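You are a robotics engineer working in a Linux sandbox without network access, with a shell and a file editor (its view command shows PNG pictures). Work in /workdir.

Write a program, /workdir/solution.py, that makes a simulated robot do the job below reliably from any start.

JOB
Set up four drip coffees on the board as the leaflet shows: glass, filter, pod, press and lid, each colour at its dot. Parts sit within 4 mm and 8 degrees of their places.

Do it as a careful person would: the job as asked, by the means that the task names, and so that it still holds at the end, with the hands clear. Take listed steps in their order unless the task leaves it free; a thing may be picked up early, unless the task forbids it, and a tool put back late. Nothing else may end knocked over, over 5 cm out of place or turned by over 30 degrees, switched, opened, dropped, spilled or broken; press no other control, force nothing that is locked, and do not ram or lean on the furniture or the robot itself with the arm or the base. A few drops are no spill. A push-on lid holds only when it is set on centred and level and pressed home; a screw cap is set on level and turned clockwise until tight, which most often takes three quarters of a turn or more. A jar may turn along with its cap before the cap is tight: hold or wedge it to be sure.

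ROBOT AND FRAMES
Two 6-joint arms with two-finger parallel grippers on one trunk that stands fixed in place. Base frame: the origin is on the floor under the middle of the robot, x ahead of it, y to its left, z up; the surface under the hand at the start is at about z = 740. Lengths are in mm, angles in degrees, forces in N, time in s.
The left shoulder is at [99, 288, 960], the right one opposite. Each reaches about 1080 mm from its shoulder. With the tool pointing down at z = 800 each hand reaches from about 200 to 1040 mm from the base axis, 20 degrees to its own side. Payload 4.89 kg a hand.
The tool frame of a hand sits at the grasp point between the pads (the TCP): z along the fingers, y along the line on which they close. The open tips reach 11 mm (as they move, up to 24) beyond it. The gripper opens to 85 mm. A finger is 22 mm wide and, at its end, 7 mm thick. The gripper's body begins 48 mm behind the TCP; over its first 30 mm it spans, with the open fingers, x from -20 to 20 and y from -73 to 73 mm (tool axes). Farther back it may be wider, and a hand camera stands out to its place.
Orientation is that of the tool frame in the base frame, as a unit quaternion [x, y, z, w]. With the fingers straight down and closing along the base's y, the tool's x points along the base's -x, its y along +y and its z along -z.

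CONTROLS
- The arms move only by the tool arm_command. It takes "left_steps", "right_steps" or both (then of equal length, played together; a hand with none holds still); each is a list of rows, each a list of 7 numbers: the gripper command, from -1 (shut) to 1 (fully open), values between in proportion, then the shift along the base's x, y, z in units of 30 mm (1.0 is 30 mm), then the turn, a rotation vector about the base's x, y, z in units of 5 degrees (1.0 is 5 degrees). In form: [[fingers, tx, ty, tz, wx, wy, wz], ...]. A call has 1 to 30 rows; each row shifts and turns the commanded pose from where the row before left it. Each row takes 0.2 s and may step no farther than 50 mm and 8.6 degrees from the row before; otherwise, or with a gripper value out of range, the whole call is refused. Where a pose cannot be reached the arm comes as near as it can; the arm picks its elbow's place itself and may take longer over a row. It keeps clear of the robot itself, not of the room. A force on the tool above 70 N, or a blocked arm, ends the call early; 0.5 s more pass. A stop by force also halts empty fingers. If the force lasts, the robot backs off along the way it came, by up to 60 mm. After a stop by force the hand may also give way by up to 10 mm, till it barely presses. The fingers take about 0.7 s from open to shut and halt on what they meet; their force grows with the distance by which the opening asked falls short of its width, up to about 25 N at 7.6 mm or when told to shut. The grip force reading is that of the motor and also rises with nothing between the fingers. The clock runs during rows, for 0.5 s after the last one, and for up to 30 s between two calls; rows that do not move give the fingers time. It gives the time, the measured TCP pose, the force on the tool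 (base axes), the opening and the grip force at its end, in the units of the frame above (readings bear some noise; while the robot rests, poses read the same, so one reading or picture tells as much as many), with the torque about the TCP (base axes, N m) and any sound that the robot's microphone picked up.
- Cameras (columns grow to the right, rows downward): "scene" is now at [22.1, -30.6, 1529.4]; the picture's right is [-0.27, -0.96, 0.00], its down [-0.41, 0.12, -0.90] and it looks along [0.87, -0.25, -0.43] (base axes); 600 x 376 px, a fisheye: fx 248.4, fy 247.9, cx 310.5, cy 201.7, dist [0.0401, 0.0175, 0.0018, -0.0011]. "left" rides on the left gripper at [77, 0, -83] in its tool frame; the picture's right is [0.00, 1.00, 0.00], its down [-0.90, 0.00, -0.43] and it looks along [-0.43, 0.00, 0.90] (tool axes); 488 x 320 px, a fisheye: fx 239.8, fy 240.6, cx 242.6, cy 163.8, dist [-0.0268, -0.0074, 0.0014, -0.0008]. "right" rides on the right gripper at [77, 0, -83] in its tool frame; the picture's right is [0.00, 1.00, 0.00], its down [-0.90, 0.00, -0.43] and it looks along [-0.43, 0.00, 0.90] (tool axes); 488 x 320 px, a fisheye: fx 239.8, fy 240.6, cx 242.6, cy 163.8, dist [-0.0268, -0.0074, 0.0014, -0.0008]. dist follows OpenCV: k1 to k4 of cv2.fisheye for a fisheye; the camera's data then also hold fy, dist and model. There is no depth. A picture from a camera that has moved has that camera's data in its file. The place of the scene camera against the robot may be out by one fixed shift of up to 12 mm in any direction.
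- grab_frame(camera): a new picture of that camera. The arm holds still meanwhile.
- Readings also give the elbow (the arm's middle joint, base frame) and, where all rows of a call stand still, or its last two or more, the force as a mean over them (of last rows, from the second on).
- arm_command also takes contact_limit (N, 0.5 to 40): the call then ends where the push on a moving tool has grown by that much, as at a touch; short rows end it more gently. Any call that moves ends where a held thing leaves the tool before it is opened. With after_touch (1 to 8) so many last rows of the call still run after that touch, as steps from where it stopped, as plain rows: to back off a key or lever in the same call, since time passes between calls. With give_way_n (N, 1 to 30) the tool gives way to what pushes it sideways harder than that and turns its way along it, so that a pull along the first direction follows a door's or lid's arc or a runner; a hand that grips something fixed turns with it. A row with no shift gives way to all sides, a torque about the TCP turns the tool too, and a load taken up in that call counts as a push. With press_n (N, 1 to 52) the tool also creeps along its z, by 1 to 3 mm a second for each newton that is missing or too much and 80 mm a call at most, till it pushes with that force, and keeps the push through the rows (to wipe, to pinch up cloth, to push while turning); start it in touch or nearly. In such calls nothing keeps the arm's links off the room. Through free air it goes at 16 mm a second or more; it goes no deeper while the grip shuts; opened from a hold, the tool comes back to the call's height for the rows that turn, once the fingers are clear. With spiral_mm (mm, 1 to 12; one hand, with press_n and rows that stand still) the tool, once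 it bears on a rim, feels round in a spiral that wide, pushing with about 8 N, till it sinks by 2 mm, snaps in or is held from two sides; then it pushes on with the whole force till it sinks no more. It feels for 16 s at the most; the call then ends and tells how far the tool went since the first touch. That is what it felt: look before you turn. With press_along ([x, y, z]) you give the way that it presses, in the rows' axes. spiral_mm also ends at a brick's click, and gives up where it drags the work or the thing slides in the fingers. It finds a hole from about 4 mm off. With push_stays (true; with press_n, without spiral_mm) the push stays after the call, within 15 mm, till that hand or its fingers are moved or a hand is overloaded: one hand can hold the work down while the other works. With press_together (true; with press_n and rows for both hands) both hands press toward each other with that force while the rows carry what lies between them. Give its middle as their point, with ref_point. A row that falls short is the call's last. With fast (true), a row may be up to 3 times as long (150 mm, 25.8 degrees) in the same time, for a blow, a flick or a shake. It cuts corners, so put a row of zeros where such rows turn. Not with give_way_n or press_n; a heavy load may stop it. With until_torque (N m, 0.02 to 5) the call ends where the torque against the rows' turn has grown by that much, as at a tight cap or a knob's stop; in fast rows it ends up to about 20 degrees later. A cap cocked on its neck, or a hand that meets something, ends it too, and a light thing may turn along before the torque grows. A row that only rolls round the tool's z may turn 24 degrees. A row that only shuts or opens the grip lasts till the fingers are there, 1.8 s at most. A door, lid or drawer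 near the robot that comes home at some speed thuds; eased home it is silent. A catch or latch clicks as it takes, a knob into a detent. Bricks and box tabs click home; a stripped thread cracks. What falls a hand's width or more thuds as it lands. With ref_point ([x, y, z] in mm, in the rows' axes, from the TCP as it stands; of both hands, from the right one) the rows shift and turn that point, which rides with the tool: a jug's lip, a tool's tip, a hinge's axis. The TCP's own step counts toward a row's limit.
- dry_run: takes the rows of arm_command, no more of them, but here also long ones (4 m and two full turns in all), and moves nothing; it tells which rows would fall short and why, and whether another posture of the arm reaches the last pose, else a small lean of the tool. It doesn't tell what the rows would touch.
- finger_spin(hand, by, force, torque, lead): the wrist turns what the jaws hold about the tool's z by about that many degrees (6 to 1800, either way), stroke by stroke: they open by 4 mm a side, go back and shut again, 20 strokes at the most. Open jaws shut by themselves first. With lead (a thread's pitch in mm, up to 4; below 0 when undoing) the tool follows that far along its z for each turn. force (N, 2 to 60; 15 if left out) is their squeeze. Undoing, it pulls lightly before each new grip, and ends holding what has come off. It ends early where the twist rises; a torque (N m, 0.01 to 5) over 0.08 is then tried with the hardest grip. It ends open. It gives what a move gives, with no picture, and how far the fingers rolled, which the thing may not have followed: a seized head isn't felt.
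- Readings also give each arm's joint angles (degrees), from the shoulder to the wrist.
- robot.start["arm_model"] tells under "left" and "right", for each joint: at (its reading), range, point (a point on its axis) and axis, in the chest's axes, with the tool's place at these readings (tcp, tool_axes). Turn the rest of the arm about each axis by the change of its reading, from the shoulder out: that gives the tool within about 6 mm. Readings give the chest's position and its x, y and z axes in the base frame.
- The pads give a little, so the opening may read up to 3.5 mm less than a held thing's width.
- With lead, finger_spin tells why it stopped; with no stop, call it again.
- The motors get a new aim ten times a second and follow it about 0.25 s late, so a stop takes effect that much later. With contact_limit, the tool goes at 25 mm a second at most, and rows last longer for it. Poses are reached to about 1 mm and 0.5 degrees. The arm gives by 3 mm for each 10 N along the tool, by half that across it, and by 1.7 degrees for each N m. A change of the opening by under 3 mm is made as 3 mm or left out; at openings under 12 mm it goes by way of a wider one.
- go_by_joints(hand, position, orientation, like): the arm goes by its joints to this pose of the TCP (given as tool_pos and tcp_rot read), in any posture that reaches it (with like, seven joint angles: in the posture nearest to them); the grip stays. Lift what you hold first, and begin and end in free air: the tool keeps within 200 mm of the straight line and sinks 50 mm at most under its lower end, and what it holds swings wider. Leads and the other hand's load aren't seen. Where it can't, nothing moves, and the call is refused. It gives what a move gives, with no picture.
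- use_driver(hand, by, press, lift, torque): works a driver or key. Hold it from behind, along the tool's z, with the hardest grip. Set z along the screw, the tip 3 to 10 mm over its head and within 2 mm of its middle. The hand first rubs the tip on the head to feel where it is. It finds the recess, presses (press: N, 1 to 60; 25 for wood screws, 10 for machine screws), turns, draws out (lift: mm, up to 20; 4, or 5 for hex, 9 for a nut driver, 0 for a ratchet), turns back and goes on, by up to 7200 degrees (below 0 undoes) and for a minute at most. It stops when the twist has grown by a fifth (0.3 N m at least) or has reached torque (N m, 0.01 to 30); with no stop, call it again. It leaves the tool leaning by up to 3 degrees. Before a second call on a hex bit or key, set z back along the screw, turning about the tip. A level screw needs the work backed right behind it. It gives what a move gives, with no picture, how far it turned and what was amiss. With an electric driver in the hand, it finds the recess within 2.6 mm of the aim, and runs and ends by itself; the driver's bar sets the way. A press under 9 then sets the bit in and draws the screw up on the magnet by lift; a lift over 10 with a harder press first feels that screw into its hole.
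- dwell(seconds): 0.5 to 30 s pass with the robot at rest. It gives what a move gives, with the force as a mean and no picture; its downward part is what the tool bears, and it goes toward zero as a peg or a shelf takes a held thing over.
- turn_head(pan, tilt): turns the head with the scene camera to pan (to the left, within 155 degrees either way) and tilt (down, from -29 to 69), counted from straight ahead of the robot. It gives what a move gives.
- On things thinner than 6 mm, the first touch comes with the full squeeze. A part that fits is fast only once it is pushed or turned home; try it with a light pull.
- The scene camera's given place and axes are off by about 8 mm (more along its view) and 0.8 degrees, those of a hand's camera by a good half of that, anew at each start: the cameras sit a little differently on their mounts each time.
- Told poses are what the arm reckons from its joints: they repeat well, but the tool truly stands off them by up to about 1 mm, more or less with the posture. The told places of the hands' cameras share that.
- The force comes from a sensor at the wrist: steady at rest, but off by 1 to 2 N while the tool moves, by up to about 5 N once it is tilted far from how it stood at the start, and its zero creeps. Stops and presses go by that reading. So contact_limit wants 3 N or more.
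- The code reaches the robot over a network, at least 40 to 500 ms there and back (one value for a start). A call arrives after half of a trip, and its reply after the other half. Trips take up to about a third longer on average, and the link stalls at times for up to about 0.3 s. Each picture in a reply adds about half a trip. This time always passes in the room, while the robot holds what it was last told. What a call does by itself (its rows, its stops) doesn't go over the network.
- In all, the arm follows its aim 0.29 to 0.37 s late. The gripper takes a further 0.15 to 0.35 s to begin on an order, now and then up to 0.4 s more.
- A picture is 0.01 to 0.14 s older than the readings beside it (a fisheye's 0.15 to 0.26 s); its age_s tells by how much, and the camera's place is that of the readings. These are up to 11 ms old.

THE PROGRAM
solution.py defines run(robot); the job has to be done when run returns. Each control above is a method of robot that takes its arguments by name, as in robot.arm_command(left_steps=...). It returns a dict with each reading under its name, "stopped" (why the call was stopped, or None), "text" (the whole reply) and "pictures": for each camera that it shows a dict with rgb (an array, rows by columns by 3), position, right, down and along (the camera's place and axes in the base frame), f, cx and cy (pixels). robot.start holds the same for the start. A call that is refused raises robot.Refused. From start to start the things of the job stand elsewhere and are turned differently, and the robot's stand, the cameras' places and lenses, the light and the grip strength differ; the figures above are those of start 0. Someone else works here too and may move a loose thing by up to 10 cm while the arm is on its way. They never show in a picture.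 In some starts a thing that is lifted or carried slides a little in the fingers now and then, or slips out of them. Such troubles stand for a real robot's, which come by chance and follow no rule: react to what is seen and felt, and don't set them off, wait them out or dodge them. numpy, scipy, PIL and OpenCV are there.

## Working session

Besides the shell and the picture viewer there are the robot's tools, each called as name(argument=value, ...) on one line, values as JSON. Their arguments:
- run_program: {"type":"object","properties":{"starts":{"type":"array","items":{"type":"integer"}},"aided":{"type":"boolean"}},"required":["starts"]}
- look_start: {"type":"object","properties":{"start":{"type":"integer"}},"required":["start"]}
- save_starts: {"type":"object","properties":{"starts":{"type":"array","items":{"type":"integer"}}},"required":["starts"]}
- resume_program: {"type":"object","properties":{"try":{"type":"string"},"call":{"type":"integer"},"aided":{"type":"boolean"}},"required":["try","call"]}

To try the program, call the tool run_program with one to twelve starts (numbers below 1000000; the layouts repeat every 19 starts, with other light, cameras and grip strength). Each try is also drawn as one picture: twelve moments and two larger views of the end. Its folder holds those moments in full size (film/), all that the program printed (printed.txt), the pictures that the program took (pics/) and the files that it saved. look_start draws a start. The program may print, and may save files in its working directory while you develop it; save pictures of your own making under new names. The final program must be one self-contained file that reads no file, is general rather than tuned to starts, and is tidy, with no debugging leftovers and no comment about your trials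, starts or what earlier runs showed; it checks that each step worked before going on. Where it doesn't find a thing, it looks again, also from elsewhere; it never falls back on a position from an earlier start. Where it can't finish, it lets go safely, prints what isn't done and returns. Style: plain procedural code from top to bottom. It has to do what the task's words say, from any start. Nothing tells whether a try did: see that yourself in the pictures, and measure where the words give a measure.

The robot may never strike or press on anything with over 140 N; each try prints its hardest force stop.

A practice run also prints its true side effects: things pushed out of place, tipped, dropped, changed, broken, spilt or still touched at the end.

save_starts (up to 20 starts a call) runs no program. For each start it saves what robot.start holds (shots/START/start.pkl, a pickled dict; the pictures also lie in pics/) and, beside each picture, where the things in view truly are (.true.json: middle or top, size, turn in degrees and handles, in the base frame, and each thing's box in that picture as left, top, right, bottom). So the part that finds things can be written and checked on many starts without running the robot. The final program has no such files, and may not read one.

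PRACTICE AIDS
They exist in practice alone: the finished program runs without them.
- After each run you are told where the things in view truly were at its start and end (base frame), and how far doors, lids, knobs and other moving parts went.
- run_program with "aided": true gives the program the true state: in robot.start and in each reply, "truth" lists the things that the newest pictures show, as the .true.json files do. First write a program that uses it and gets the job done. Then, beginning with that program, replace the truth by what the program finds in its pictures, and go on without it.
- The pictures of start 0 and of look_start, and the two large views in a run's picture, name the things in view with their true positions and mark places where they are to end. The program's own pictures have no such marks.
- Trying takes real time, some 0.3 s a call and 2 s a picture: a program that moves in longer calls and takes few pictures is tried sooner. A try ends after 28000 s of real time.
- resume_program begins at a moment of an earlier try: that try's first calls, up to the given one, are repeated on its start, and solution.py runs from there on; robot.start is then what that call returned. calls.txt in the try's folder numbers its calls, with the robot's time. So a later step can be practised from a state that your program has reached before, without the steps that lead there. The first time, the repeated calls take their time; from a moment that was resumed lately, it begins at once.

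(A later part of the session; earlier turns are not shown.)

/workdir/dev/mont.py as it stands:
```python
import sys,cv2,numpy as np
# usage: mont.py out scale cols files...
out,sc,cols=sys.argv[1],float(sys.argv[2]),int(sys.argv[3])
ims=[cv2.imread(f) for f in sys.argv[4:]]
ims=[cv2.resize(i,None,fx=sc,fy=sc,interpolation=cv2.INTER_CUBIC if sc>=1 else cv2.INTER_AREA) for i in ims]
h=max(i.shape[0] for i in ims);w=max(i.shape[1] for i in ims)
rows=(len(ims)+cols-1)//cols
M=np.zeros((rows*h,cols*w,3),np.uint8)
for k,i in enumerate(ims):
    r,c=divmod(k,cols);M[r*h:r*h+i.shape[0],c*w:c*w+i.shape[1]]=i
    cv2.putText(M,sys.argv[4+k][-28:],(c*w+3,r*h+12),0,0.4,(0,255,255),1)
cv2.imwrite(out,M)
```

run_program(starts=[0], aided=true)

```text
start 0: the program ran to its end; ended at 17 s after 14 calls; force stops 0; side effects: none; picture: runs/004_start0/film.png
truly, at the start (base frame, mm): coffee glass middle [882.0, 275.0, 783.0], turned 144.0 degrees; drip filter middle [861.0, -234.0, 771.0], turned -81.0 degrees; coffee pod middle [843.0, 485.0, 749.0], turned -130.0 degrees; filter press middle [607.0, 85.0, 756.0], turned 148.0 degrees; filter lid middle [613.0, -355.0, 754.0], turned -68.0 degrees; coffee glass middle [870.0, -136.0, 783.0], turned -85.0 degrees; drip filter middle [721.0, 338.0, 771.0], turned -80.0 degrees; coffee pod middle [596.0, 392.0, 749.0], turned -109.0 degrees; filter press middle [604.0, 6.0, 756.0], turned -170.0 degrees; filter lid middle [709.0, -308.0, 754.0], turned 175.0 degrees; coffee glass middle [973.0, 445.0, 783.0], turned 47.0 degrees; drip filter middle [807.0, -346.0, 771.0], turned -96.0 degrees; coffee pod middle [578.0, 306.0, 749.0], turned 110.0 degrees; filter press middle [595.0, -61.0, 756.0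], turned -90.0 degrees; filter lid middle [887.0, 72.0, 754.0], turned -180.0 degrees; coffee glass middle [971.0, -368.0, 783.0], turned -93.0 degrees
truly, at the end (base frame, mm): coffee glass middle [882.0, 275.0, 783.0], turned 144.0 degrees; drip filter middle [861.0, -234.0, 771.0], turned -81.0 degrees; coffee pod middle [843.0, 485.0, 749.0], turned -130.0 degrees; filter press middle [607.0, 85.0, 756.0], turned 148.0 degrees; filter lid middle [613.0, -355.0, 754.0], turned -68.0 degrees; coffee glass middle [870.0, -136.0, 783.0], turned -85.0 degrees; drip filter middle [721.0, 338.0, 771.0], turned -80.0 degrees; coffee pod middle [596.0, 392.0, 749.0], turned -109.0 degrees; filter press middle [604.0, 6.0, 756.0], turned -170.0 degrees; filter lid middle [709.0, -308.0, 754.0], turned 175.0 degrees; coffee glass middle [973.0, 445.0, 783.0], turned 47.0 degrees; drip filter middle [807.0, -346.0, 771.0], turned -96.0 degrees; coffee pod middle [578.0, 306.0, 749.0], turned 110.0 degrees; filter press middle [595.0, -61.0, 756.0], turned -90.0 degrees; filter lid middle [887.0, 72.0, 754.0], turned -180.0 degrees; coffee glass middle [971.0, -368.0, 783.0], turned -93.0 degrees
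 802.0]}, {'name': 'coffee pod', 'centre': [596.0, 392.0, 749.0], 'size': [49.0, 49.0, 18.0], 'yaw': -109.0, 'tilt': 0, 'foot_top_z': [740.0, 758.0]}, {'name': 'filter press', 'centre': [604.0, 6.0, 756.0], 'size': [49.0, 49.0, 33.0], 'yaw': -170.0, 'tilt': 0, 'foot_top_z': [740.0, 773.0]}, {'name': 'filter lid', 'centre': [709.0, -308.0, 754.0], 'size': [60.0, 60.0, 29.0], 'yaw': 175.0, 'tilt': 0, 'foot_top_z': [740.0, 769.0]}, {'name': 'coffee glass', 'centre': [973.0, 445.0, 783.0], 'size': [60.0, 58.0, 85.0], 'yaw': 47.0, 'tilt': 0, 'foot_top_z': [740.0, 825.0]}, {'name': 'drip filter', 'centre': [807.0, -346.0, 771.0], 'size': [82.0, 82.0, 62.0], 'yaw': -96.0, 'tilt': 0, 'foot_top_z': [740.0, 802.0]}, {'name': 'coffee pod', 'centre': [578.0, 306.0, 749.0], 'size': [49.0, 49.0, 18.0], 'yaw': 110.0, 'tilt': 0, 'foot_top_z': [740.0, 758.0]}, {'name': 'filter press', 'centre': [595.0, -61.0, 756.0], 'size': [49.0, 49.0, 33.0], 'yaw': -90.0, 'tilt': 0, 'foot_top_z': [740.0, 773.0]}, {'name': 'filter lid', 'centre': [887.0, 72.0, 754.0], 'size': [60.0, 60.0, 29.0], 'yaw': -180.0, 'tilt': 0, 'foot_top_z': [740.0, 769.0]}, {'name': 'coffee glass', 'centre': [971.0, -368.0, 783.0], 'size': [60.0, 58.0, 85.0], 'yaw': -93.0, 'tilt': 0, 'foot_top_z': [740.0, 825.0]}]
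right [ 700.   40. 1050.] -> [709.3, 31.8, 1047.7] [0.3, -0.1, -0.6] 85.3 0.0 15.3 []
clock: 16.6
left_tool_pos: [559.4, 500.0, 1049.9]
left_tcp_rot: [0.0, 1.0, 0.0, 0.0]
left_wrist_force: [-0.2, 0.3, 0.6]
left_ft_torque: [-0.04, -0.03, -0.01]
left_opening: 85.3
left_gripper_force: 0.1
left_joint angles: [-24.5, 0.9, 0.0, 102.8, 103.8, 90.0, -24.4]
left_elbow: [68.8, 416.0, 1385.0]
right_tool_pos: [709.4, 31.9, 1047.7]
right_tcp_rot: [0.002, 0.997, 0.002, 0.072]
right_wrist_force: [0.0, 0.2, -0.4]
right_ft_torque: [-0.01, 0.01, 0.01]
right_opening: 85.3
right_gripper_force: 0.1
right_joint angles: [26.2, 37.7, 0.0, 55.6, 100.8, 93.5, 26.2]
right_elbow: [290.1, -299.1, 1296.1]
chest position: [0.1, 0.0, 960.1]
chest axes: [[1.0, 0.0, 0.0], [0.0, 1.0, 0.0], [0.0, 0.0, 1.0]]
head pan, tilt: [-0.1, 39.9] dict_keys(['stopped', 'text', 'clock', 'left_tool_pos', 'left_tcp_rot', 'left_wrist_force', 'left_ft_torque', 'left_opening', 'left_gripper_force', 'left_joint angles', 'left_elbow', 'right_tool_pos', 'right_tcp_rot', 'right_wrist_force', 'right_ft_torque', 'right_opening', 'right_gripper_force', 'right_joint angles', 'right_elbow', 'chest position', 'chest axes', 'head pan, tilt', 'truth', 'pictures'])
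```

```bash
cd /workdir; ls -R runs/004_start0; cat runs/004_start0/calls.txt | cut -c1-200; cut -c1-260 runs/004_start0/printed.txt | grep -v '^left_\|^right_\|^chest'; python3 dev/mont.py view/a.png 2 2 runs/004_start0/pics/*right.png
```

```text
runs/004_start0:
a.pkl
b.pkl
c.pkl
calls.txt
d.pkl
e.pkl
f.pkl
film
film.png
pics
printed.txt
solution.py

runs/004_start0/film:
00_0s.png
01_0s.png
02_5s.png
03_5s.png
04_5s.png
05_13s.png
06_13s.png
07_17s.png
08_17s.png
09_17s.png
10_17s.png
11_17s.png

runs/004_start0/pics:
000_left.json
000_left.png
000_right.json
000_right.png
000_scene.json
000_scene.png
003_right.json
003_right.png
006_right.json
006_right.png
008_right.json
008_right.png
010_right.json
010_right.png
013_right.json
013_right.png
016_scene.json
016_scene.png
1 1.3 s arm_command
2 3.5 s arm_command
3 3.6 s grab_frame
4 5.4 s arm_command
5 5.6 s grab_frame
6 7.4 s arm_command
7 7.5 s grab_frame
8 9.6 s arm_command
9 9.7 s grab_frame
10 12.9 s arm_command
11 13.0 s grab_frame
12 15.3 s arm_command
13 16.6 s turn_head
14 16.8 s grab_frame
dict_keys(['stopped', 'text', 'clock', 'left_tool_pos', 'left_tcp_rot', 'left_wrist_force', 'left_ft_torque', 'left_opening', 'left_gripper_force', 'left_joint angles', 'left_elbow', 'right_tool_pos', 'right_tcp_rot', 'right_wrist_force', 'right_ft_torque', 'r
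left [ 560.  500. 1050.] -> [559.6, 500.2, 1050.7] [0.6, -0.6, 0.4] 85.3 0.1 1.3 []
clock: 1.3
left joints allow a turn about the tool's z of: [150.0, -200.0]
head pan, tilt: [-15.8, 25.4]
dict_keys(['stopped', 'text', 'clock', 'left_tool_pos', 'left_tcp_rot', 'left_wrist_force', 'left_ft_torque', 'left_opening', 'left_gripper_force', 'left_joint angles', 'left_elbow', 'right_tool_pos', 'right_tcp_rot', 'right_wrist_force', 'right_ft_torque', 'r
right [ 740.   20. 1000.] -> [740.2, 20.7, 999.7] [-0.6, -0.3, -0.9] 85.3 0.1 3.5 []
taken dict_keys(['stopped', 'text', 'taken', 'truth', 'pictures'])
[{'name': 'coffee glass', 'centre': [882.0, 275.0, 783.0], 'size': [60.0, 58.0, 85.0], 'yaw': 144.0, 'tilt': 0, 'foot_top_z': [740.0, 825.0]}, {'name': 'drip filter', 'centre': [861.0, -234.0, 771.0], 'size': [82.0, 82.0, 62.0], 'yaw': -81.0, 'tilt': 0, 'foot_
right [800.  20. 920.] -> [800.5, 20.6, 920.0] [-0.2, 0.4, -1.9] 85.3 0.1 5.4 []
right [860. 100. 880.] -> [860.3, 100.5, 880.1] [-0.2, 0.0, -2.1] 85.3 0.1 7.4 []
right [860. -40. 880.] -> [860.2, -40.0, 879.9] [-0.1, 0.9, -2.1] 85.3 0.1 9.6 []
right [760.  40. 900.] -> [769.3, 31.5, 897.5] [1.0, -0.7, 0.7] 85.3 0.1 12.9 []
[{'name': 'coffee glass', 'centre': [882.0, 275.0, 783.0], 'size': [60.0, 58.0, 85.0], 'yaw': 144.0, 'tilt': 0, 'foot_top_z': [740.0, 825.0]}, {'name': 'drip filter', 'centre': [861.0, -234.0, 771.0], 'size': [82.0, 82.0, 62.0], 'yaw': -81.0, 'tilt': 0, 'foot_
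right [ 700.   40. 1050.] -> [709.3, 31.8, 1047.7] [0.3, -0.1, -0.6] 85.3 0.0 15.3 []
clock: 16.6
head pan, tilt: [-0.1, 39.9] dict_keys(['stopped', 'text', 'clock', 'left_tool_pos', 'left_tcp_rot', 'left_wrist_force', 'left_ft_torque', 'left_opening', 'left_gripper_force', 'left_joint angles', 'left_elbow', 'right_tool_pos', 'right_tcp_rot', 'right_wrist_
```

View /workdir/view/a.png

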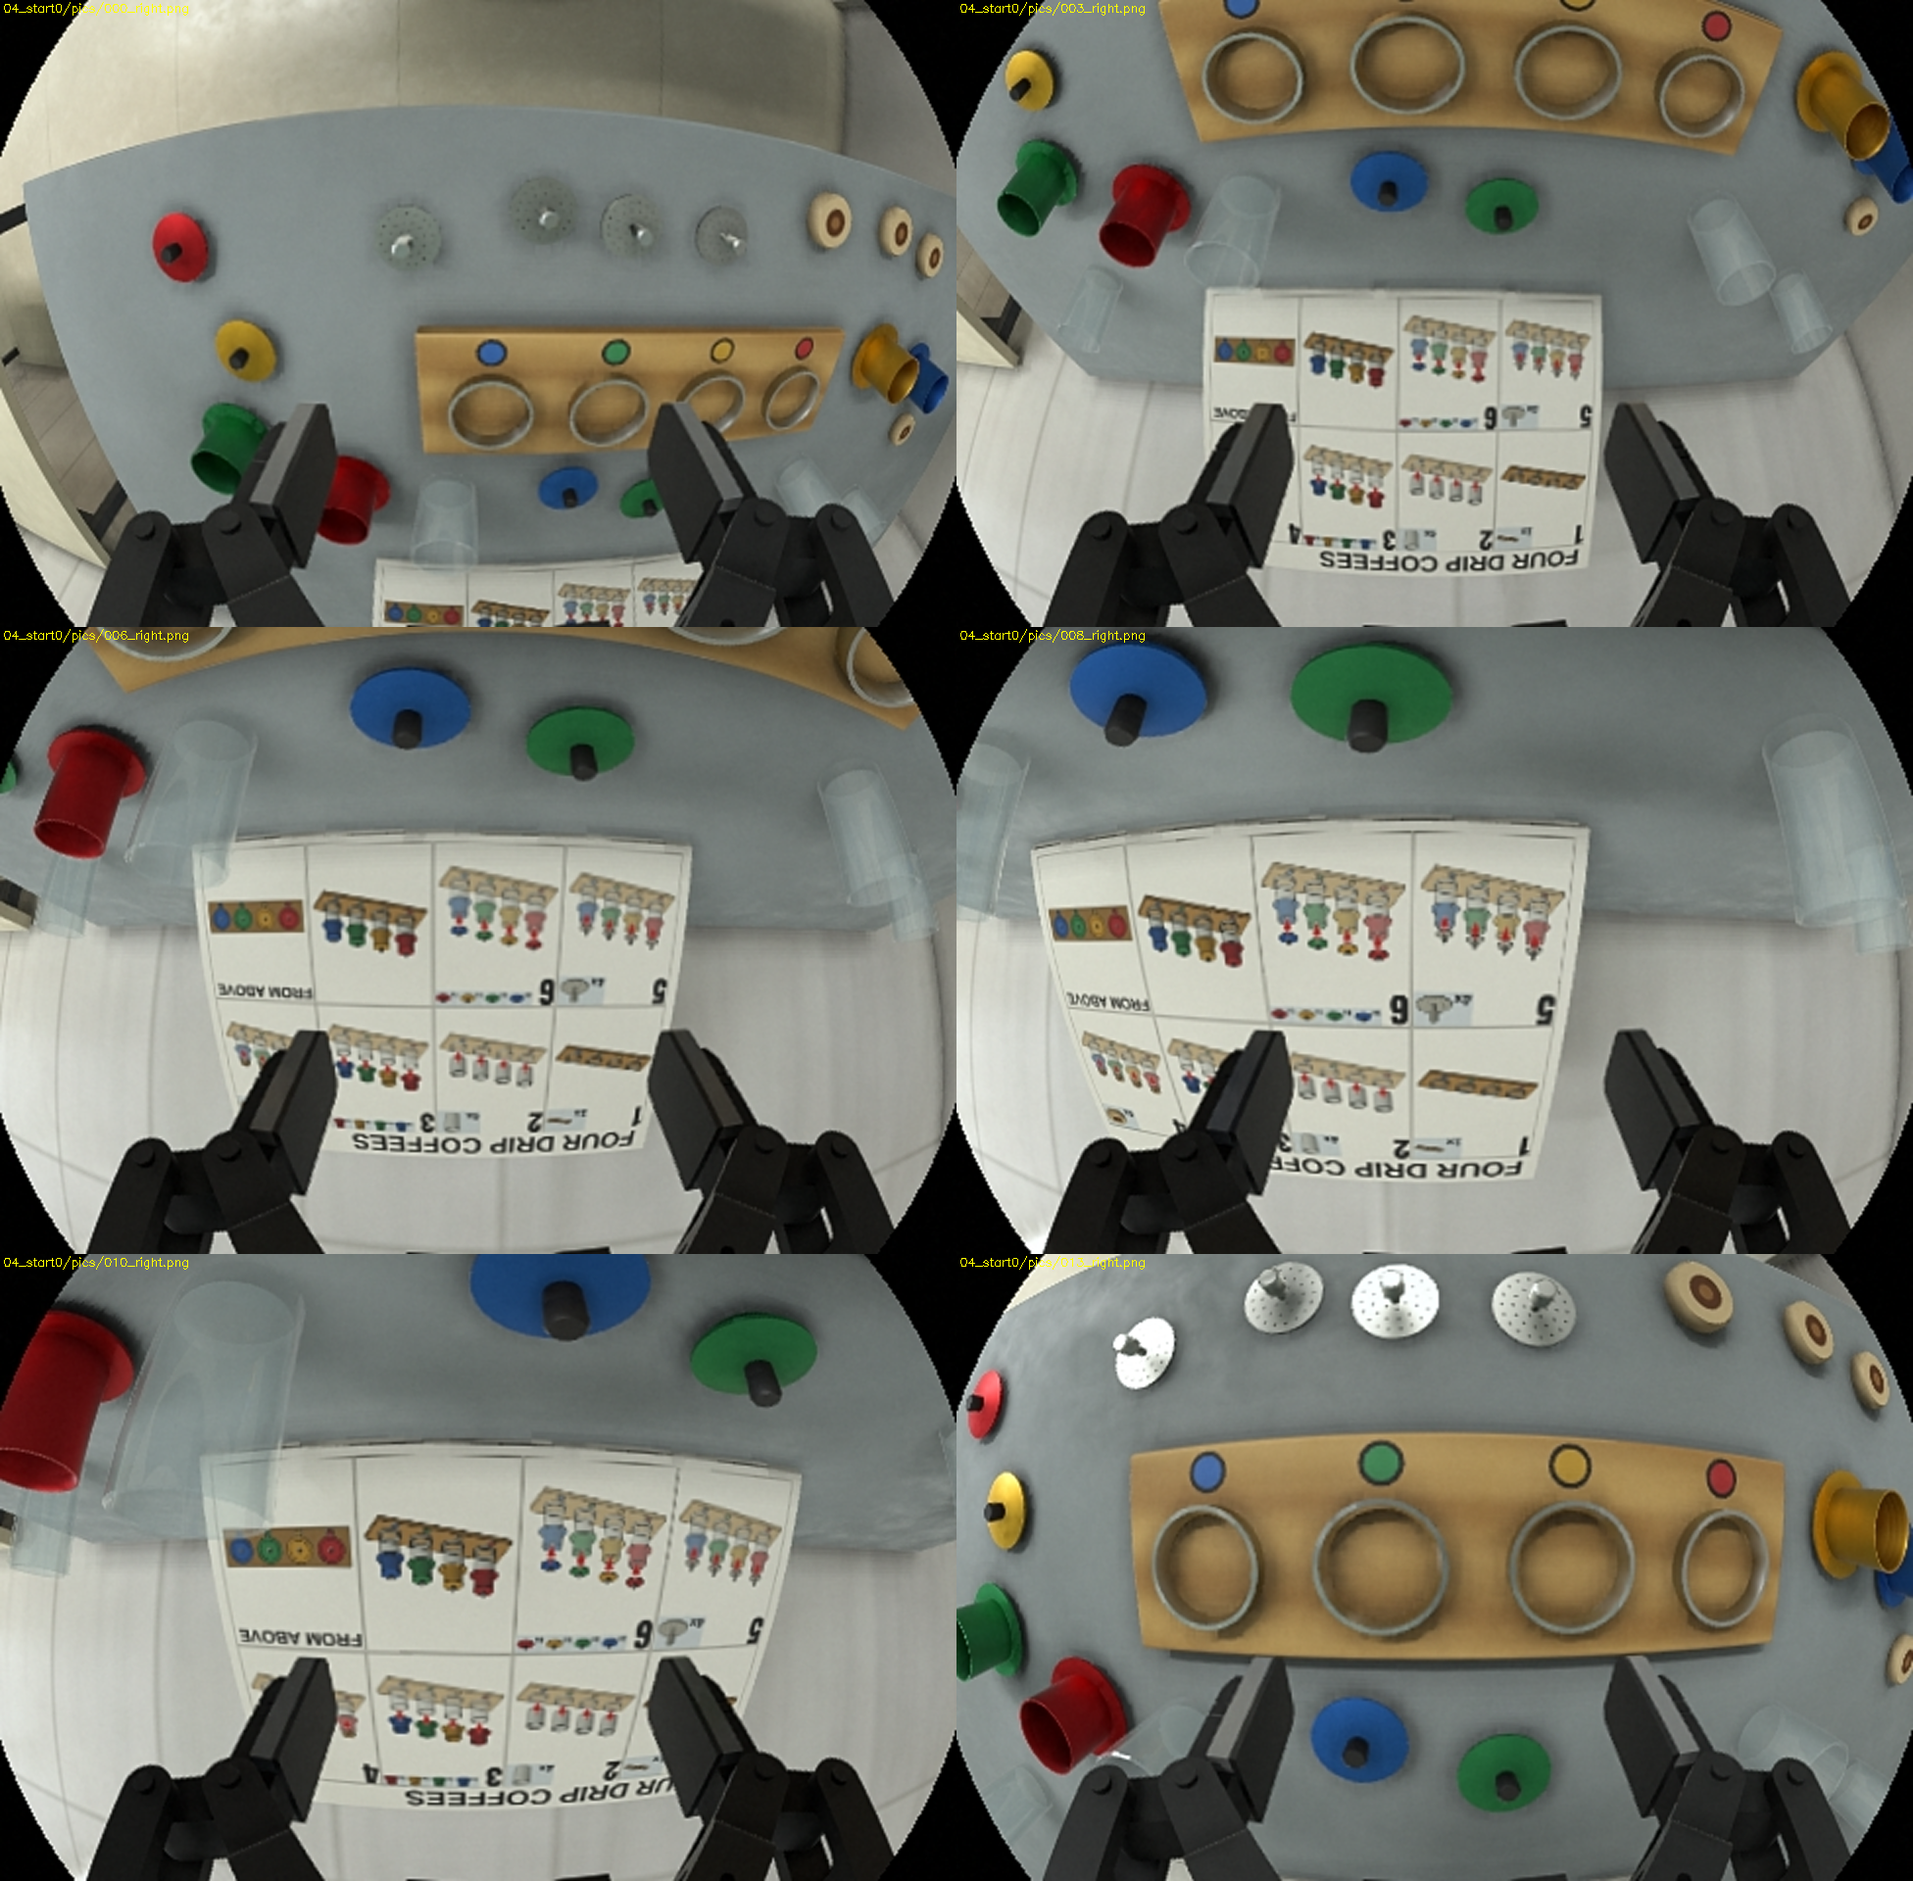

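View /workdir/runs/004_start0/film.png

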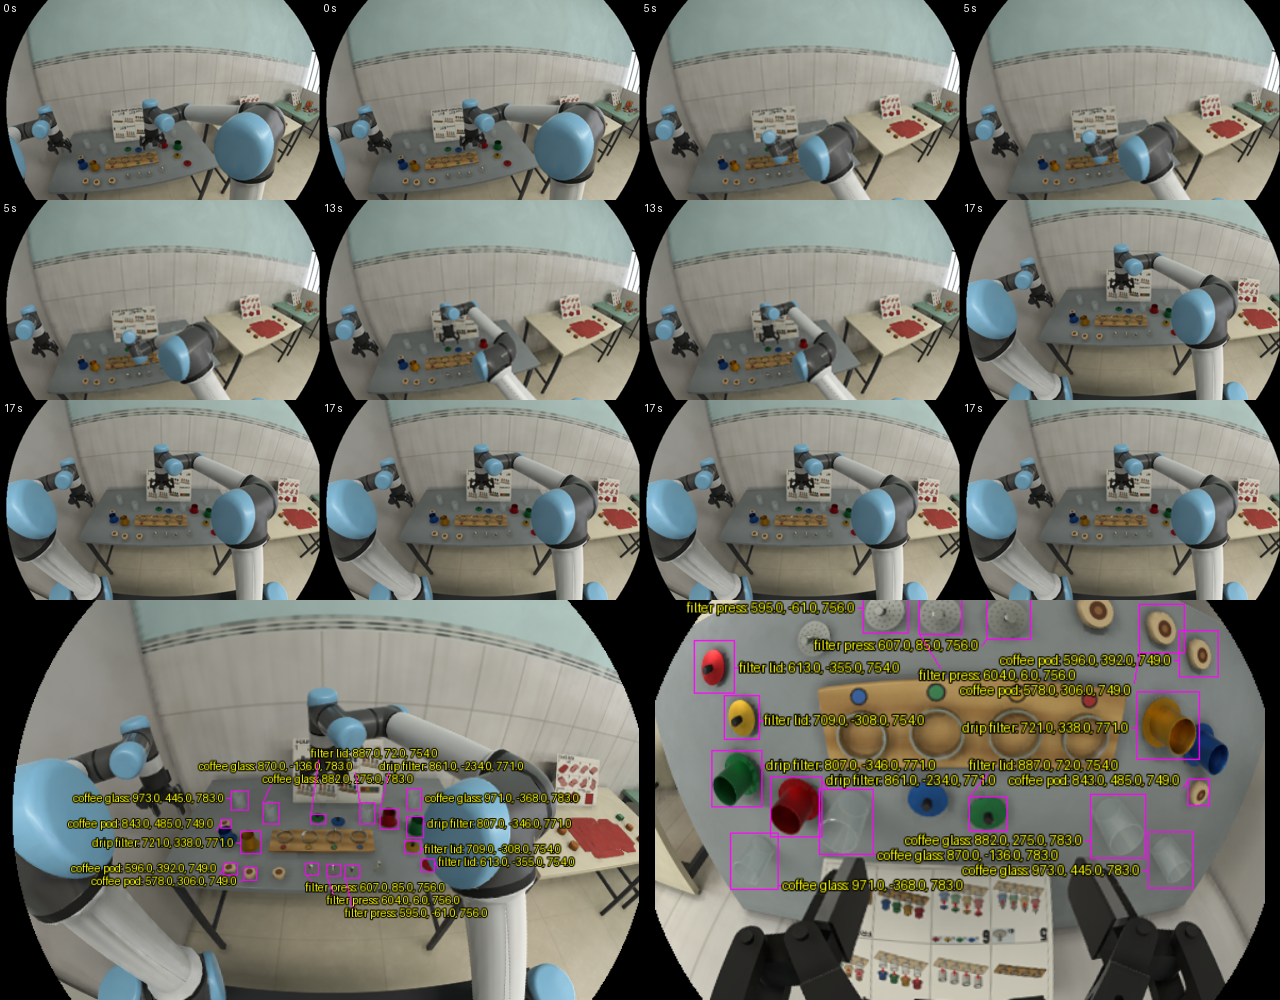

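```bash
cd /workdir; python3 -c "
import cv2,numpy as np
a=cv2.imread('runs/004_start0/pics/008_right.png')[90:290,30:330]
b=cv2.imread('runs/004_start0/pics/010_right.png')[90:290,100:400]
M=np.vstack([cv2.resize(x[::-1,::-1],None,fx=4.5,fy=4.5,interpolation=cv2.INTER_LANCZOS4) for x in (a,b)])
cv2.imwrite('view/a.png',M)"
```

```text
(no output)
```

View /workdir/view/a.png

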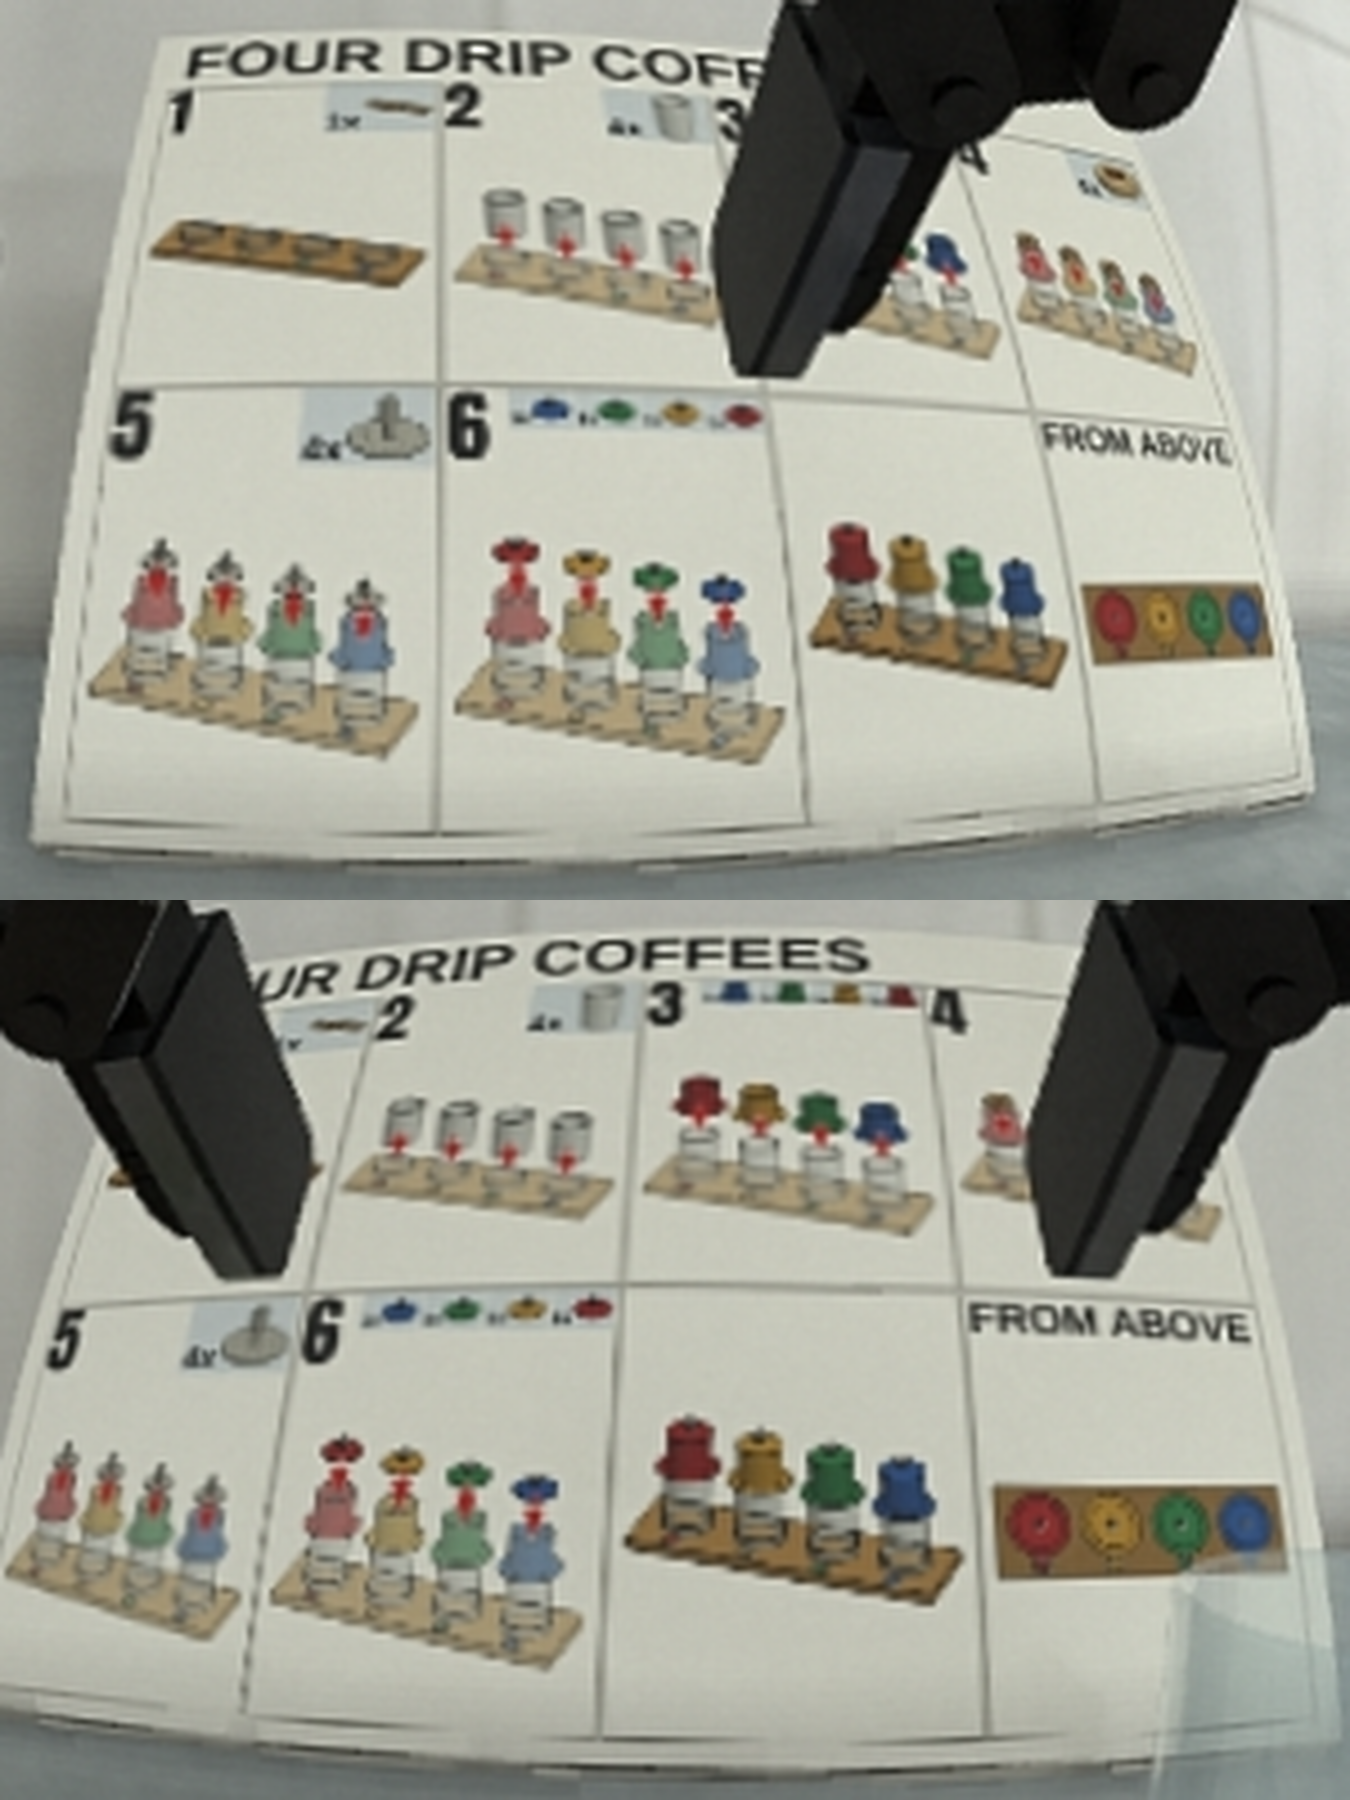

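```bash
cd /workdir; cat > dev/lib0.py <<'E'
import numpy as np, cv2, pickle, time
from scipy.spatial.transform import Rotation as Rot
DOWN=Rot.from_quat([0,1,0,0])
S={}
def init(robot):
    S['r']=robot; S['last']=robot.start
    S['g']={h:robot.start[h+'_opening']/42.5-1 if robot.start[h+'_gripper_force']<5 else -1 for h in('left','right')}
    S['g']={h:min(1,v) for h,v in S['g'].items()}
def ori(yaw=0,pitch=0):
    return Rot.from_euler('z',yaw,degrees=True)*Rot.from_euler('y',-pitch,degrees=True)*DOWN
def pose(h):
    return np.array(S['last'][h+'_tool_pos']),Rot.from_quat(S['last'][h+'_tcp_rot'])
def go(h,p=None,R=None,w=None,step=40,hold=0,**kw):
    p0,R0=pose(h); R=R0 if R is None else R
    p=p0 if p is None else np.array(p,float)
    if w is not None: S['g'][h]=w/42.5-1
    g=S['g'][h]
    d=p-p0; w=(R*R0.inv()).as_rotvec(degrees=True)
    n=int(max(1,np.ceil(np.linalg.norm(d)/step),np.ceil(np.linalg.norm(w)/8)))
    rows=[[g,*(d/n/30),*(w/n/5)] for _ in range(n)]+[[g,0,0,0,0,0,0]]*hold
    for i in range(0,len(rows),30):
        r=S['r'].arm_command(**{h+'_steps':[[float(x) for x in q] for q in rows[i:i+30]]},**kw)
        if r['stopped']: print('STOP',r['stopped']); break
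    S['last']=r
    print(h,np.round(p,1),'->',r[h+'_tool_pos'],'ang %.1f'%np.degrees((pose(h)[1]*R.inv()).magnitude()),'F',r[h+'_wrist_force'],'w',r[h+'_opening'],r[h+'_gripper_force'],'t',r['clock'],[k for k in r if 'sound' in k or 'hear' in k])
    return r
def snap(c,name):
    r=S['r'].grab_frame(camera=c)
    r=dict(r); r['state']={k:v for k,v in S['last'].items() if k not in('pictures','truth')}
    pickle.dump(r,open(name+'.pkl','wb'))
    return r
E
cat dev/lib0.py > solution.py; cat >> solution.py <<'E'
def aim(h,T,yaw,pitch,dist):
    R=ori(yaw,pitch)
    cam=np.array(T)-R.apply([-0.43,0,0.9])*dist
    go(h,cam-R.apply([77,0,-83]),R,hold=2)
def run(robot):
    init(robot)
    B=[730,45,750]
    for h,s in(('right',1),('left',-1)):
        o='left' if s>0 else 'right'
        go(o,[450,s*450,1100],ori(0,0))
        k=0
        for yaw,pitch,dist in [(0,-10,300),(0,15,300),(s*60,0,260),(s*120,0,260),(s*90,-15,350),(-s*60,0,260),(0,0,420)]:
            aim(h,B,yaw,pitch,dist); snap(h,f'cal_{h}_{k}'); k+=1
    go('left',[600,300,1000],ori(0,0))
    go('right',[520,-120,1050],ori(20,30))
    go('right',[535,-5,960],ori(45,65),hold=2)
    for name,p,z,w,pitch in [('glass',(882,275),808,85,0),('filter',(721,338),788,85,0),('pod',(578,306),760,75,0),('press',(607,85),778,40,0),('lid',(887,72),774,40,0)]:
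        if name=='press': go('right',[450,-120,1000],ori(45,65),hold=2)
        R=ori(0,pitch)
        go('left',[p[0]-30,p[1],900],R,w=w)
        go('left',[*p,z+75],R,hold=2); snap('left',name+'_above')
        go('left',[*p,z],R,step=15,hold=2); snap('left',name+'_at')
        go('left',w=0,hold=4)
        go('left',[*p,z+30],step=10)
        go('left',[p[0]-30,p[1],900],step=20)
        go('left',[600,100,900],step=20)
        go('left',[610,70,{'glass':960,'filter':955}.get(name,930)],ori(-45,0),step=20,hold=2); snap('left',name+'_held')
        if name in('press','lid'): go('right',[535,-5,960],ori(45,65),hold=2)
        snap('right',name+'_side')
        go('left',[610,70,1000],step=20,hold=2); snap('right',name+'_below')
        if name in('press','lid'): go('right',[450,-120,1000],ori(45,65),hold=2)
        go('left',[p[0]-30,p[1],900],R,step=20)
        go('left',[*p,z+10],step=20)
        go('left',[*p,z-5],step=3,contact_limit=4)
        go('left',w=w,hold=4)
        go('left',[*p,z+75],step=20)
E
```

```text
(no output)
```

run_program(starts=[0], aided=true)

```text
start 0: the program ran to its end; ended at 221 s after 133 calls; force stops 0; side effects: none; picture: runs/005_start0/film.png
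truly, at the start (base frame, mm): coffee glass middle [882.0, 275.0, 783.0], turned 144.0 degrees; drip filter middle [861.0, -234.0, 771.0], turned -81.0 degrees; coffee pod middle [843.0, 485.0, 749.0], turned -130.0 degrees; filter press middle [607.0, 85.0, 756.0], turned 148.0 degrees; filter lid middle [613.0, -355.0, 754.0], turned -68.0 degrees; coffee glass middle [870.0, -136.0, 783.0], turned -85.0 degrees; drip filter middle [721.0, 338.0, 771.0], turned -80.0 degrees; coffee pod middle [596.0, 392.0, 749.0], turned -109.0 degrees; filter press middle [604.0, 6.0, 756.0], turned -170.0 degrees; filter lid middle [709.0, -308.0, 754.0], turned 175.0 degrees; coffee glass middle [973.0, 445.0, 783.0], turned 47.0 degrees; drip filter middle [807.0, -346.0, 771.0], turned -96.0 degrees; coffee pod middle [578.0, 306.0, 749.0], turned 110.0 degrees; filter press middle [595.0, -61.0, 756.0], turned -90.0 degrees; filter lid middle [887.0, 72.0, 754.0], turned -180.0 degrees; coffee glass middle [971.0, -368.0, 783.0], turned -93.0 degrees
truly, at the end (base frame, mm): coffee glass middle [882.0, 275.0, 783.0], turned 144.0 degrees; drip filter middle [861.0, -234.0, 771.0], turned -81.0 degrees; coffee pod middle [843.0, 485.0, 749.0], turned -130.0 degrees; filter press middle [607.0, 85.0, 756.0], turned 147.0 degrees; filter lid middle [613.0, -355.0, 754.0], turned -68.0 degrees; coffee glass middle [870.0, -136.0, 783.0], turned -85.0 degrees; drip filter middle [721.0, 338.0, 771.0], turned -80.0 degrees; coffee pod middle [596.0, 392.0, 749.0], turned -109.0 degrees; filter press middle [604.0, 6.0, 756.0], turned -170.0 degrees; filter lid middle [709.0, -308.0, 754.0], turned 175.0 degrees; coffee glass middle [973.0, 445.0, 783.0], turned 47.0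 degrees; drip filter middle [807.0, -346.0, 771.0], turned -96.0 degrees; coffee pod middle [579.0, 305.0, 749.0], turned 109.0 degrees; filter press middle [595.0, -61.0, 756.0], turned -90.0 degrees; filter lid middle [888.0, 72.0, 754.0], turned -180.0 degrees; coffee glass middle [971.0, -368.0, 783.0], turned -93.0 degrees
 F [0.0, 0.7, 0.1] w 11.9 24.8 t 173.5 []
right [ 450. -120. 1000.] -> [450.0, -119.6, 999.9] ang 0.2 F [0.4, 0.7, -2.3] w 85.3 0.1 t 175.7 []
left [577.  85. 900.] -> [577.2, 85.7, 899.9] ang 0.3 F [0.1, 0.0, 0.0] w 11.9 24.9 t 177.7 []
left [607.  85. 788.] -> [607.1, 84.4, 788.9] ang 0.2 F [0.3, 0.3, 0.2] w 11.9 24.6 t 179.6 []
STOP stopped in row 6 (left hand): the force on the tool changed by as much as was asked; the commanded pose now lies on the row's line, as far along as the tool got
left [607.  85. 773.] -> [607.3, 84.7, 778.6] ang 0.1 F [-0.1, 0.3, 0.2] w 11.9 25.1 t 181.5 []
left [607.3  84.7 778.6] -> [607.3, 84.6, 778.6] ang 0.0 F [-0.1, 0.3, 0.3] w 40.1 0.1 t 183.8 []
left [607.  85. 853.] -> [606.4, 85.1, 853.7] ang 0.1 F [0.5, 0.9, -0.3] w 40.1 0.0 t 185.4 []
left [857.  72. 900.] -> [857.3, 72.2, 899.6] ang 0.2 F [-0.1, 0.2, 0.1] w 40.1 0.1 t 187.8 []
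left [887.  72. 849.] -> [887.3, 72.0, 848.6] ang 0.5 F [0.2, 0.6, 0.1] w 40.1 0.1 t 189.3 []
left [887.  72. 774.] -> [886.7, 72.3, 774.5] ang 0.4 F [0.0, 0.2, 0.9] w 40.1 0.1 t 191.7 []
left [886.7  72.3 774.5] -> [887.2, 71.8, 778.1] ang 0.3 F [-0.7, 0.5, 6.1] w 15.0 24.8 t 194.2 []
left [887.  72. 804.] -> [886.0, 72.2, 800.0] ang 0.3 F [0.4, 0.4, -0.8] w 15.0 24.9 t 195.6 []
left [857.  72. 900.] -> [857.4, 72.6, 899.9] ang 0.0 F [0.1, 0.1, -0.7] w 15.0 24.9 t 197.6 []
left [600. 100. 900.] -> [600.2, 99.8, 899.9] ang 0.0 F [-0.1, -0.1, -0.2] w 15.0 24.8 t 200.9 []
left [610.  70. 930.] -> [609.6, 69.3, 930.5] ang 0.3 F [0.1, 0.4, -0.2] w 15.0 24.7 t 203.3 []
right [535.  -5. 960.] -> [534.7, -4.9, 960.0] ang 0.2 F [0.6, 0.1, -2.5] w 85.3 0.0 t 205.5 []
left [ 610.   70. 1000.] -> [609.9, 69.6, 999.7] ang 0.0 F [0.1, 0.4, -0.7] w 15.0 25.0 t 207.6 []
right [ 450. -120. 1000.] -> [449.7, -120.2, 1000.0] ang 0.1 F [0.7, 0.8, -2.6] w 85.3 0.0 t 209.8 []
left [857.  72. 900.] -> [857.2, 71.3, 900.1] ang 0.5 F [-0.2, 0.3, 0.2] w 15.0 24.3 t 213.3 []
left [887.  72. 784.] -> [887.4, 71.7, 784.1] ang 0.0 F [-0.1, 0.3, 0.2] w 15.0 24.9 t 215.3 []
STOP stopped in row 5 (left hand): the force on the tool changed by as much as was asked; the commanded pose now lies on the row's line, as far along as the tool got
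left [887.  72. 769.] -> [887.9, 72.1, 778.3] ang 0.0 F [-0.2, 0.5, 0.9] w 15.0 24.8 t 217.0 []
left [887.9  72.1 778.3] -> [887.9, 72.1, 778.3] ang 0.5 F [-0.2, 0.4, 0.3] w 40.1 0.1 t 219.3 []
left [887.  72. 849.] -> [886.9, 72.4, 849.3] ang 0.0 F [0.1, 0.6, -0.2] w 40.1 0.2 t 220.9 []
```

```bash
cd /workdir; ls -la --time-style=full-iso runs/005_start0 | sed -n '4,8p;40,50p'; grep -n -B1 -A1 'STOP' runs/005_start0/printed.txt | cut -c1-130; grep ' 2[45]\.[0-9] t' runs/005_start0/printed.txt | awk '{print $(NF-4)}' | uniq | tr '\n' ' '; sed -n '19,26p;33,40p;48,54p' runs/005_start0/printed.txt; python3 -c "
import cv2,numpy as np,pickle
rows=[]
for n in ['glass','filter','pod','press','lid']:
    row=[]
    for k in ['above','held','side','below']:
        d=pickle.load(open(f'runs/005_start0/{n}_{k}.pkl','rb'))
        im=list(d['pictures'].values())[0]['rgb'][...,::-1]
        row.append(im if k in('above','held') else im[::-1,::-1])
    rows.append(np.hstack(row))
cv2.imwrite('view/a.png',np.vstack(rows))"
```

```text
-rw-r--r-- 1 agent agent  473292 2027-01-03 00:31:24.543444916 +0000 cal_left_0.pkl
-rw-r--r-- 1 agent agent  473280 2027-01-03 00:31:27.224829337 +0000 cal_left_1.pkl
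-rw-r--r-- 1 agent agent  473284 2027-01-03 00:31:30.226106612 +0000 cal_left_2.pkl
-rw-r--r-- 1 agent agent  473278 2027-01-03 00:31:33.474453715 +0000 cal_left_3.pkl
-rw-r--r-- 1 agent agent  473287 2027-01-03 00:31:35.807396072 +0000 cal_left_4.pkl
-rw-r--r-- 1 agent agent  473287 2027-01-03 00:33:50.337119142 +0000 pod_held.pkl
-rw-r--r-- 1 agent agent  473288 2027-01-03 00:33:51.389375991 +0000 pod_side.pkl
-rw-r--r-- 1 agent agent  473282 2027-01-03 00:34:16.142417171 +0000 press_above.pkl
-rw-r--r-- 1 agent agent  473280 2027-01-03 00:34:18.191027901 +0000 press_at.pkl
-rw-r--r-- 1 agent agent  473284 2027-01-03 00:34:36.845707006 +0000 press_below.pkl
-rw-r--r-- 1 agent agent  473283 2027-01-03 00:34:30.062299832 +0000 press_held.pkl
-rw-r--r-- 1 agent agent  473288 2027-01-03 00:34:33.499521647 +0000 press_side.pkl
-rw-r--r-- 1 agent agent    9950 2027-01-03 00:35:45.244130819 +0000 printed.txt
-rw-r--r-- 1 agent agent    3453 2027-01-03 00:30:48.663226949 +0000 solution.py
30-left [882. 275. 818.] -> [881.9, 275.2, 818.6] ang 0.0 F [-0.3, 0.4, -0.7] w 59.2 24.7 t 83.8 []
31:STOP stopped in row 6 (left hand): the force on the tool changed by as much as was asked; the commanded pose now lies on the ro
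32-left [882. 275. 803.] -> [882.3, 275.1, 808.2] ang 0.2 F [0.0, 0.4, 1.3] w 59.2 25.0 t 85.8 []
--
45-left [721. 338. 798.] -> [720.1, 337.4, 798.2] ang 0.3 F [-0.2, -0.1, 0.0] w 55.8 24.7 t 115.9 []
46:STOP stopped in row 6 (left hand): the force on the tool changed by as much as was asked; the commanded pose now lies on the ro
47-left [721. 338. 783.] -> [721.0, 338.4, 788.3] ang 0.0 F [-0.4, 0.1, 0.6] w 55.8 24.4 t 117.8 []
--
60-left [578. 306. 770.] -> [578.2, 305.8, 769.5] ang 0.0 F [-0.4, 0.5, 0.2] w 48.3 24.9 t 147.0 []
61:STOP stopped in row 5 (left hand): the force on the tool changed by as much as was asked; the commanded pose now lies on the ro
62-left [578. 306. 755.] -> [578.4, 305.8, 762.1] ang 0.2 F [0.6, 0.3, 0.8] w 48.3 24.3 t 148.7 []
--
78-left [607.  85. 788.] -> [607.1, 84.4, 788.9] ang 0.2 F [0.3, 0.3, 0.2] w 11.9 24.6 t 179.6 []
79:STOP stopped in row 6 (left hand): the force on the tool changed by as much as was asked; the commanded pose now lies on the ro
80-left [607.  85. 773.] -> [607.3, 84.7, 778.6] ang 0.1 F [-0.1, 0.3, 0.2] w 11.9 25.1 t 181.5 []
--
95-left [887.  72. 784.] -> [887.4, 71.7, 784.1] ang 0.0 F [-0.1, 0.3, 0.2] w 15.0 24.9 t 215.3 []
96:STOP stopped in row 5 (left hand): the force on the tool changed by as much as was asked; the commanded pose now lies on the ro
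97-left [887.  72. 769.] -> [887.9, 72.1, 778.3] ang 0.0 F [-0.2, 0.5, 0.9] w 15.0 24.8 t 217.0 []
59.2 55.8 48.3 11.9 15.0 right [535.  -5. 960.] -> [535.2, -5.7, 960.3] ang 0.4 F [0.6, 0.9, -2.6] w 85.3 0.1 t 56.1 []
left [852. 275. 900.] -> [852.3, 275.3, 901.2] ang 0.3 F [-0.2, 0.1, 0.1] w 85.3 0.1 t 59.1 []
left [882. 275. 883.] -> [882.6, 275.4, 881.8] ang 0.5 F [0.0, 1.0, 0.4] w 85.3 0.1 t 61.4 []
left [882. 275. 808.] -> [882.2, 274.4, 808.0] ang 0.3 F [0.4, 0.4, 0.8] w 85.3 0.1 t 63.8 []
left [882.2 274.4 808. ] -> [882.2, 274.5, 808.2] ang 0.2 F [0.1, 0.7, 0.7] w 59.2 25.0 t 66.3 []
left [882. 275. 838.] -> [881.1, 275.5, 837.3] ang 0.1 F [0.2, 0.4, -1.5] w 59.2 24.5 t 67.7 []
left [852. 275. 900.] -> [852.4, 275.0, 900.2] ang 0.0 F [-0.2, 0.2, -2.2] w 59.2 24.9 t 69.2 []
left [600. 100. 900.] -> [599.9, 100.1, 900.1] ang 0.1 F [0.1, 0.4, -1.2] w 59.2 24.2 t 73.2 []
left [882.3 275.1 808.2] -> [882.2, 275.1, 808.1] ang 0.0 F [0.0, 0.5, 0.6] w 85.3 0.0 t 88.2 []
left [882. 275. 883.] -> [881.9, 275.1, 883.2] ang 0.0 F [0.0, 0.2, -0.3] w 85.3 0.1 t 89.7 []
left [691. 338. 900.] -> [690.8, 338.0, 899.9] ang 0.4 F [0.3, 0.5, 0.3] w 85.3 0.0 t 91.9 []
left [721. 338. 863.] -> [720.9, 337.6, 863.0] ang 0.4 F [-0.1, 0.8, 0.5] w 85.3 0.0 t 93.5 []
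left [721. 338. 788.] -> [720.9, 338.5, 788.0] ang 0.3 F [0.0, 0.7, 0.6] w 85.3 0.1 t 96.0 []
left [720.9 338.5 788. ] -> [720.9, 338.5, 788.1] ang 0.0 F [0.0, 0.8, 0.8] w 55.8 24.4 t 99.0 []
left [721. 338. 818.] -> [721.4, 338.6, 817.9] ang 0.5 F [-0.3, 0.4, -0.7] w 55.8 25.2 t 100.3 []
left [691. 338. 900.] -> [691.1, 337.4, 900.3] ang 0.0 F [0.4, 0.4, -0.8] w 55.8 25.2 t 102.1 []
left [721.  338.4 788.3] -> [721.0, 338.4, 788.3] ang 0.0 F [-0.4, -0.1, 0.4] w 85.3 0.0 t 120.1 []
left [721. 338. 863.] -> [721.1, 337.6, 863.3] ang 0.0 F [0.1, 0.5, -0.2] w 85.3 0.1 t 121.7 []
left [548. 306. 900.] -> [548.0, 306.1, 899.9] ang 0.3 F [-0.2, 0.8, 0.2] w 75.1 0.0 t 123.5 []
left [578. 306. 835.] -> [578.5, 305.6, 834.4] ang 0.3 F [-0.4, 0.0, 0.4] w 75.1 0.0 t 125.1 []
left [578. 306. 760.] -> [577.5, 306.4, 760.4] ang 0.3 F [0.2, -0.2, 0.6] w 75.1 0.1 t 127.5 []
left [577.5 306.4 760.4] -> [577.8, 306.2, 762.2] ang 0.3 F [-0.9, 0.3, 4.8] w 48.3 24.3 t 130.1 []
left [578. 306. 790.] -> [577.5, 306.3, 788.0] ang 0.1 F [0.0, 0.4, -0.5] w 48.3 25.0 t 131.4 []
```

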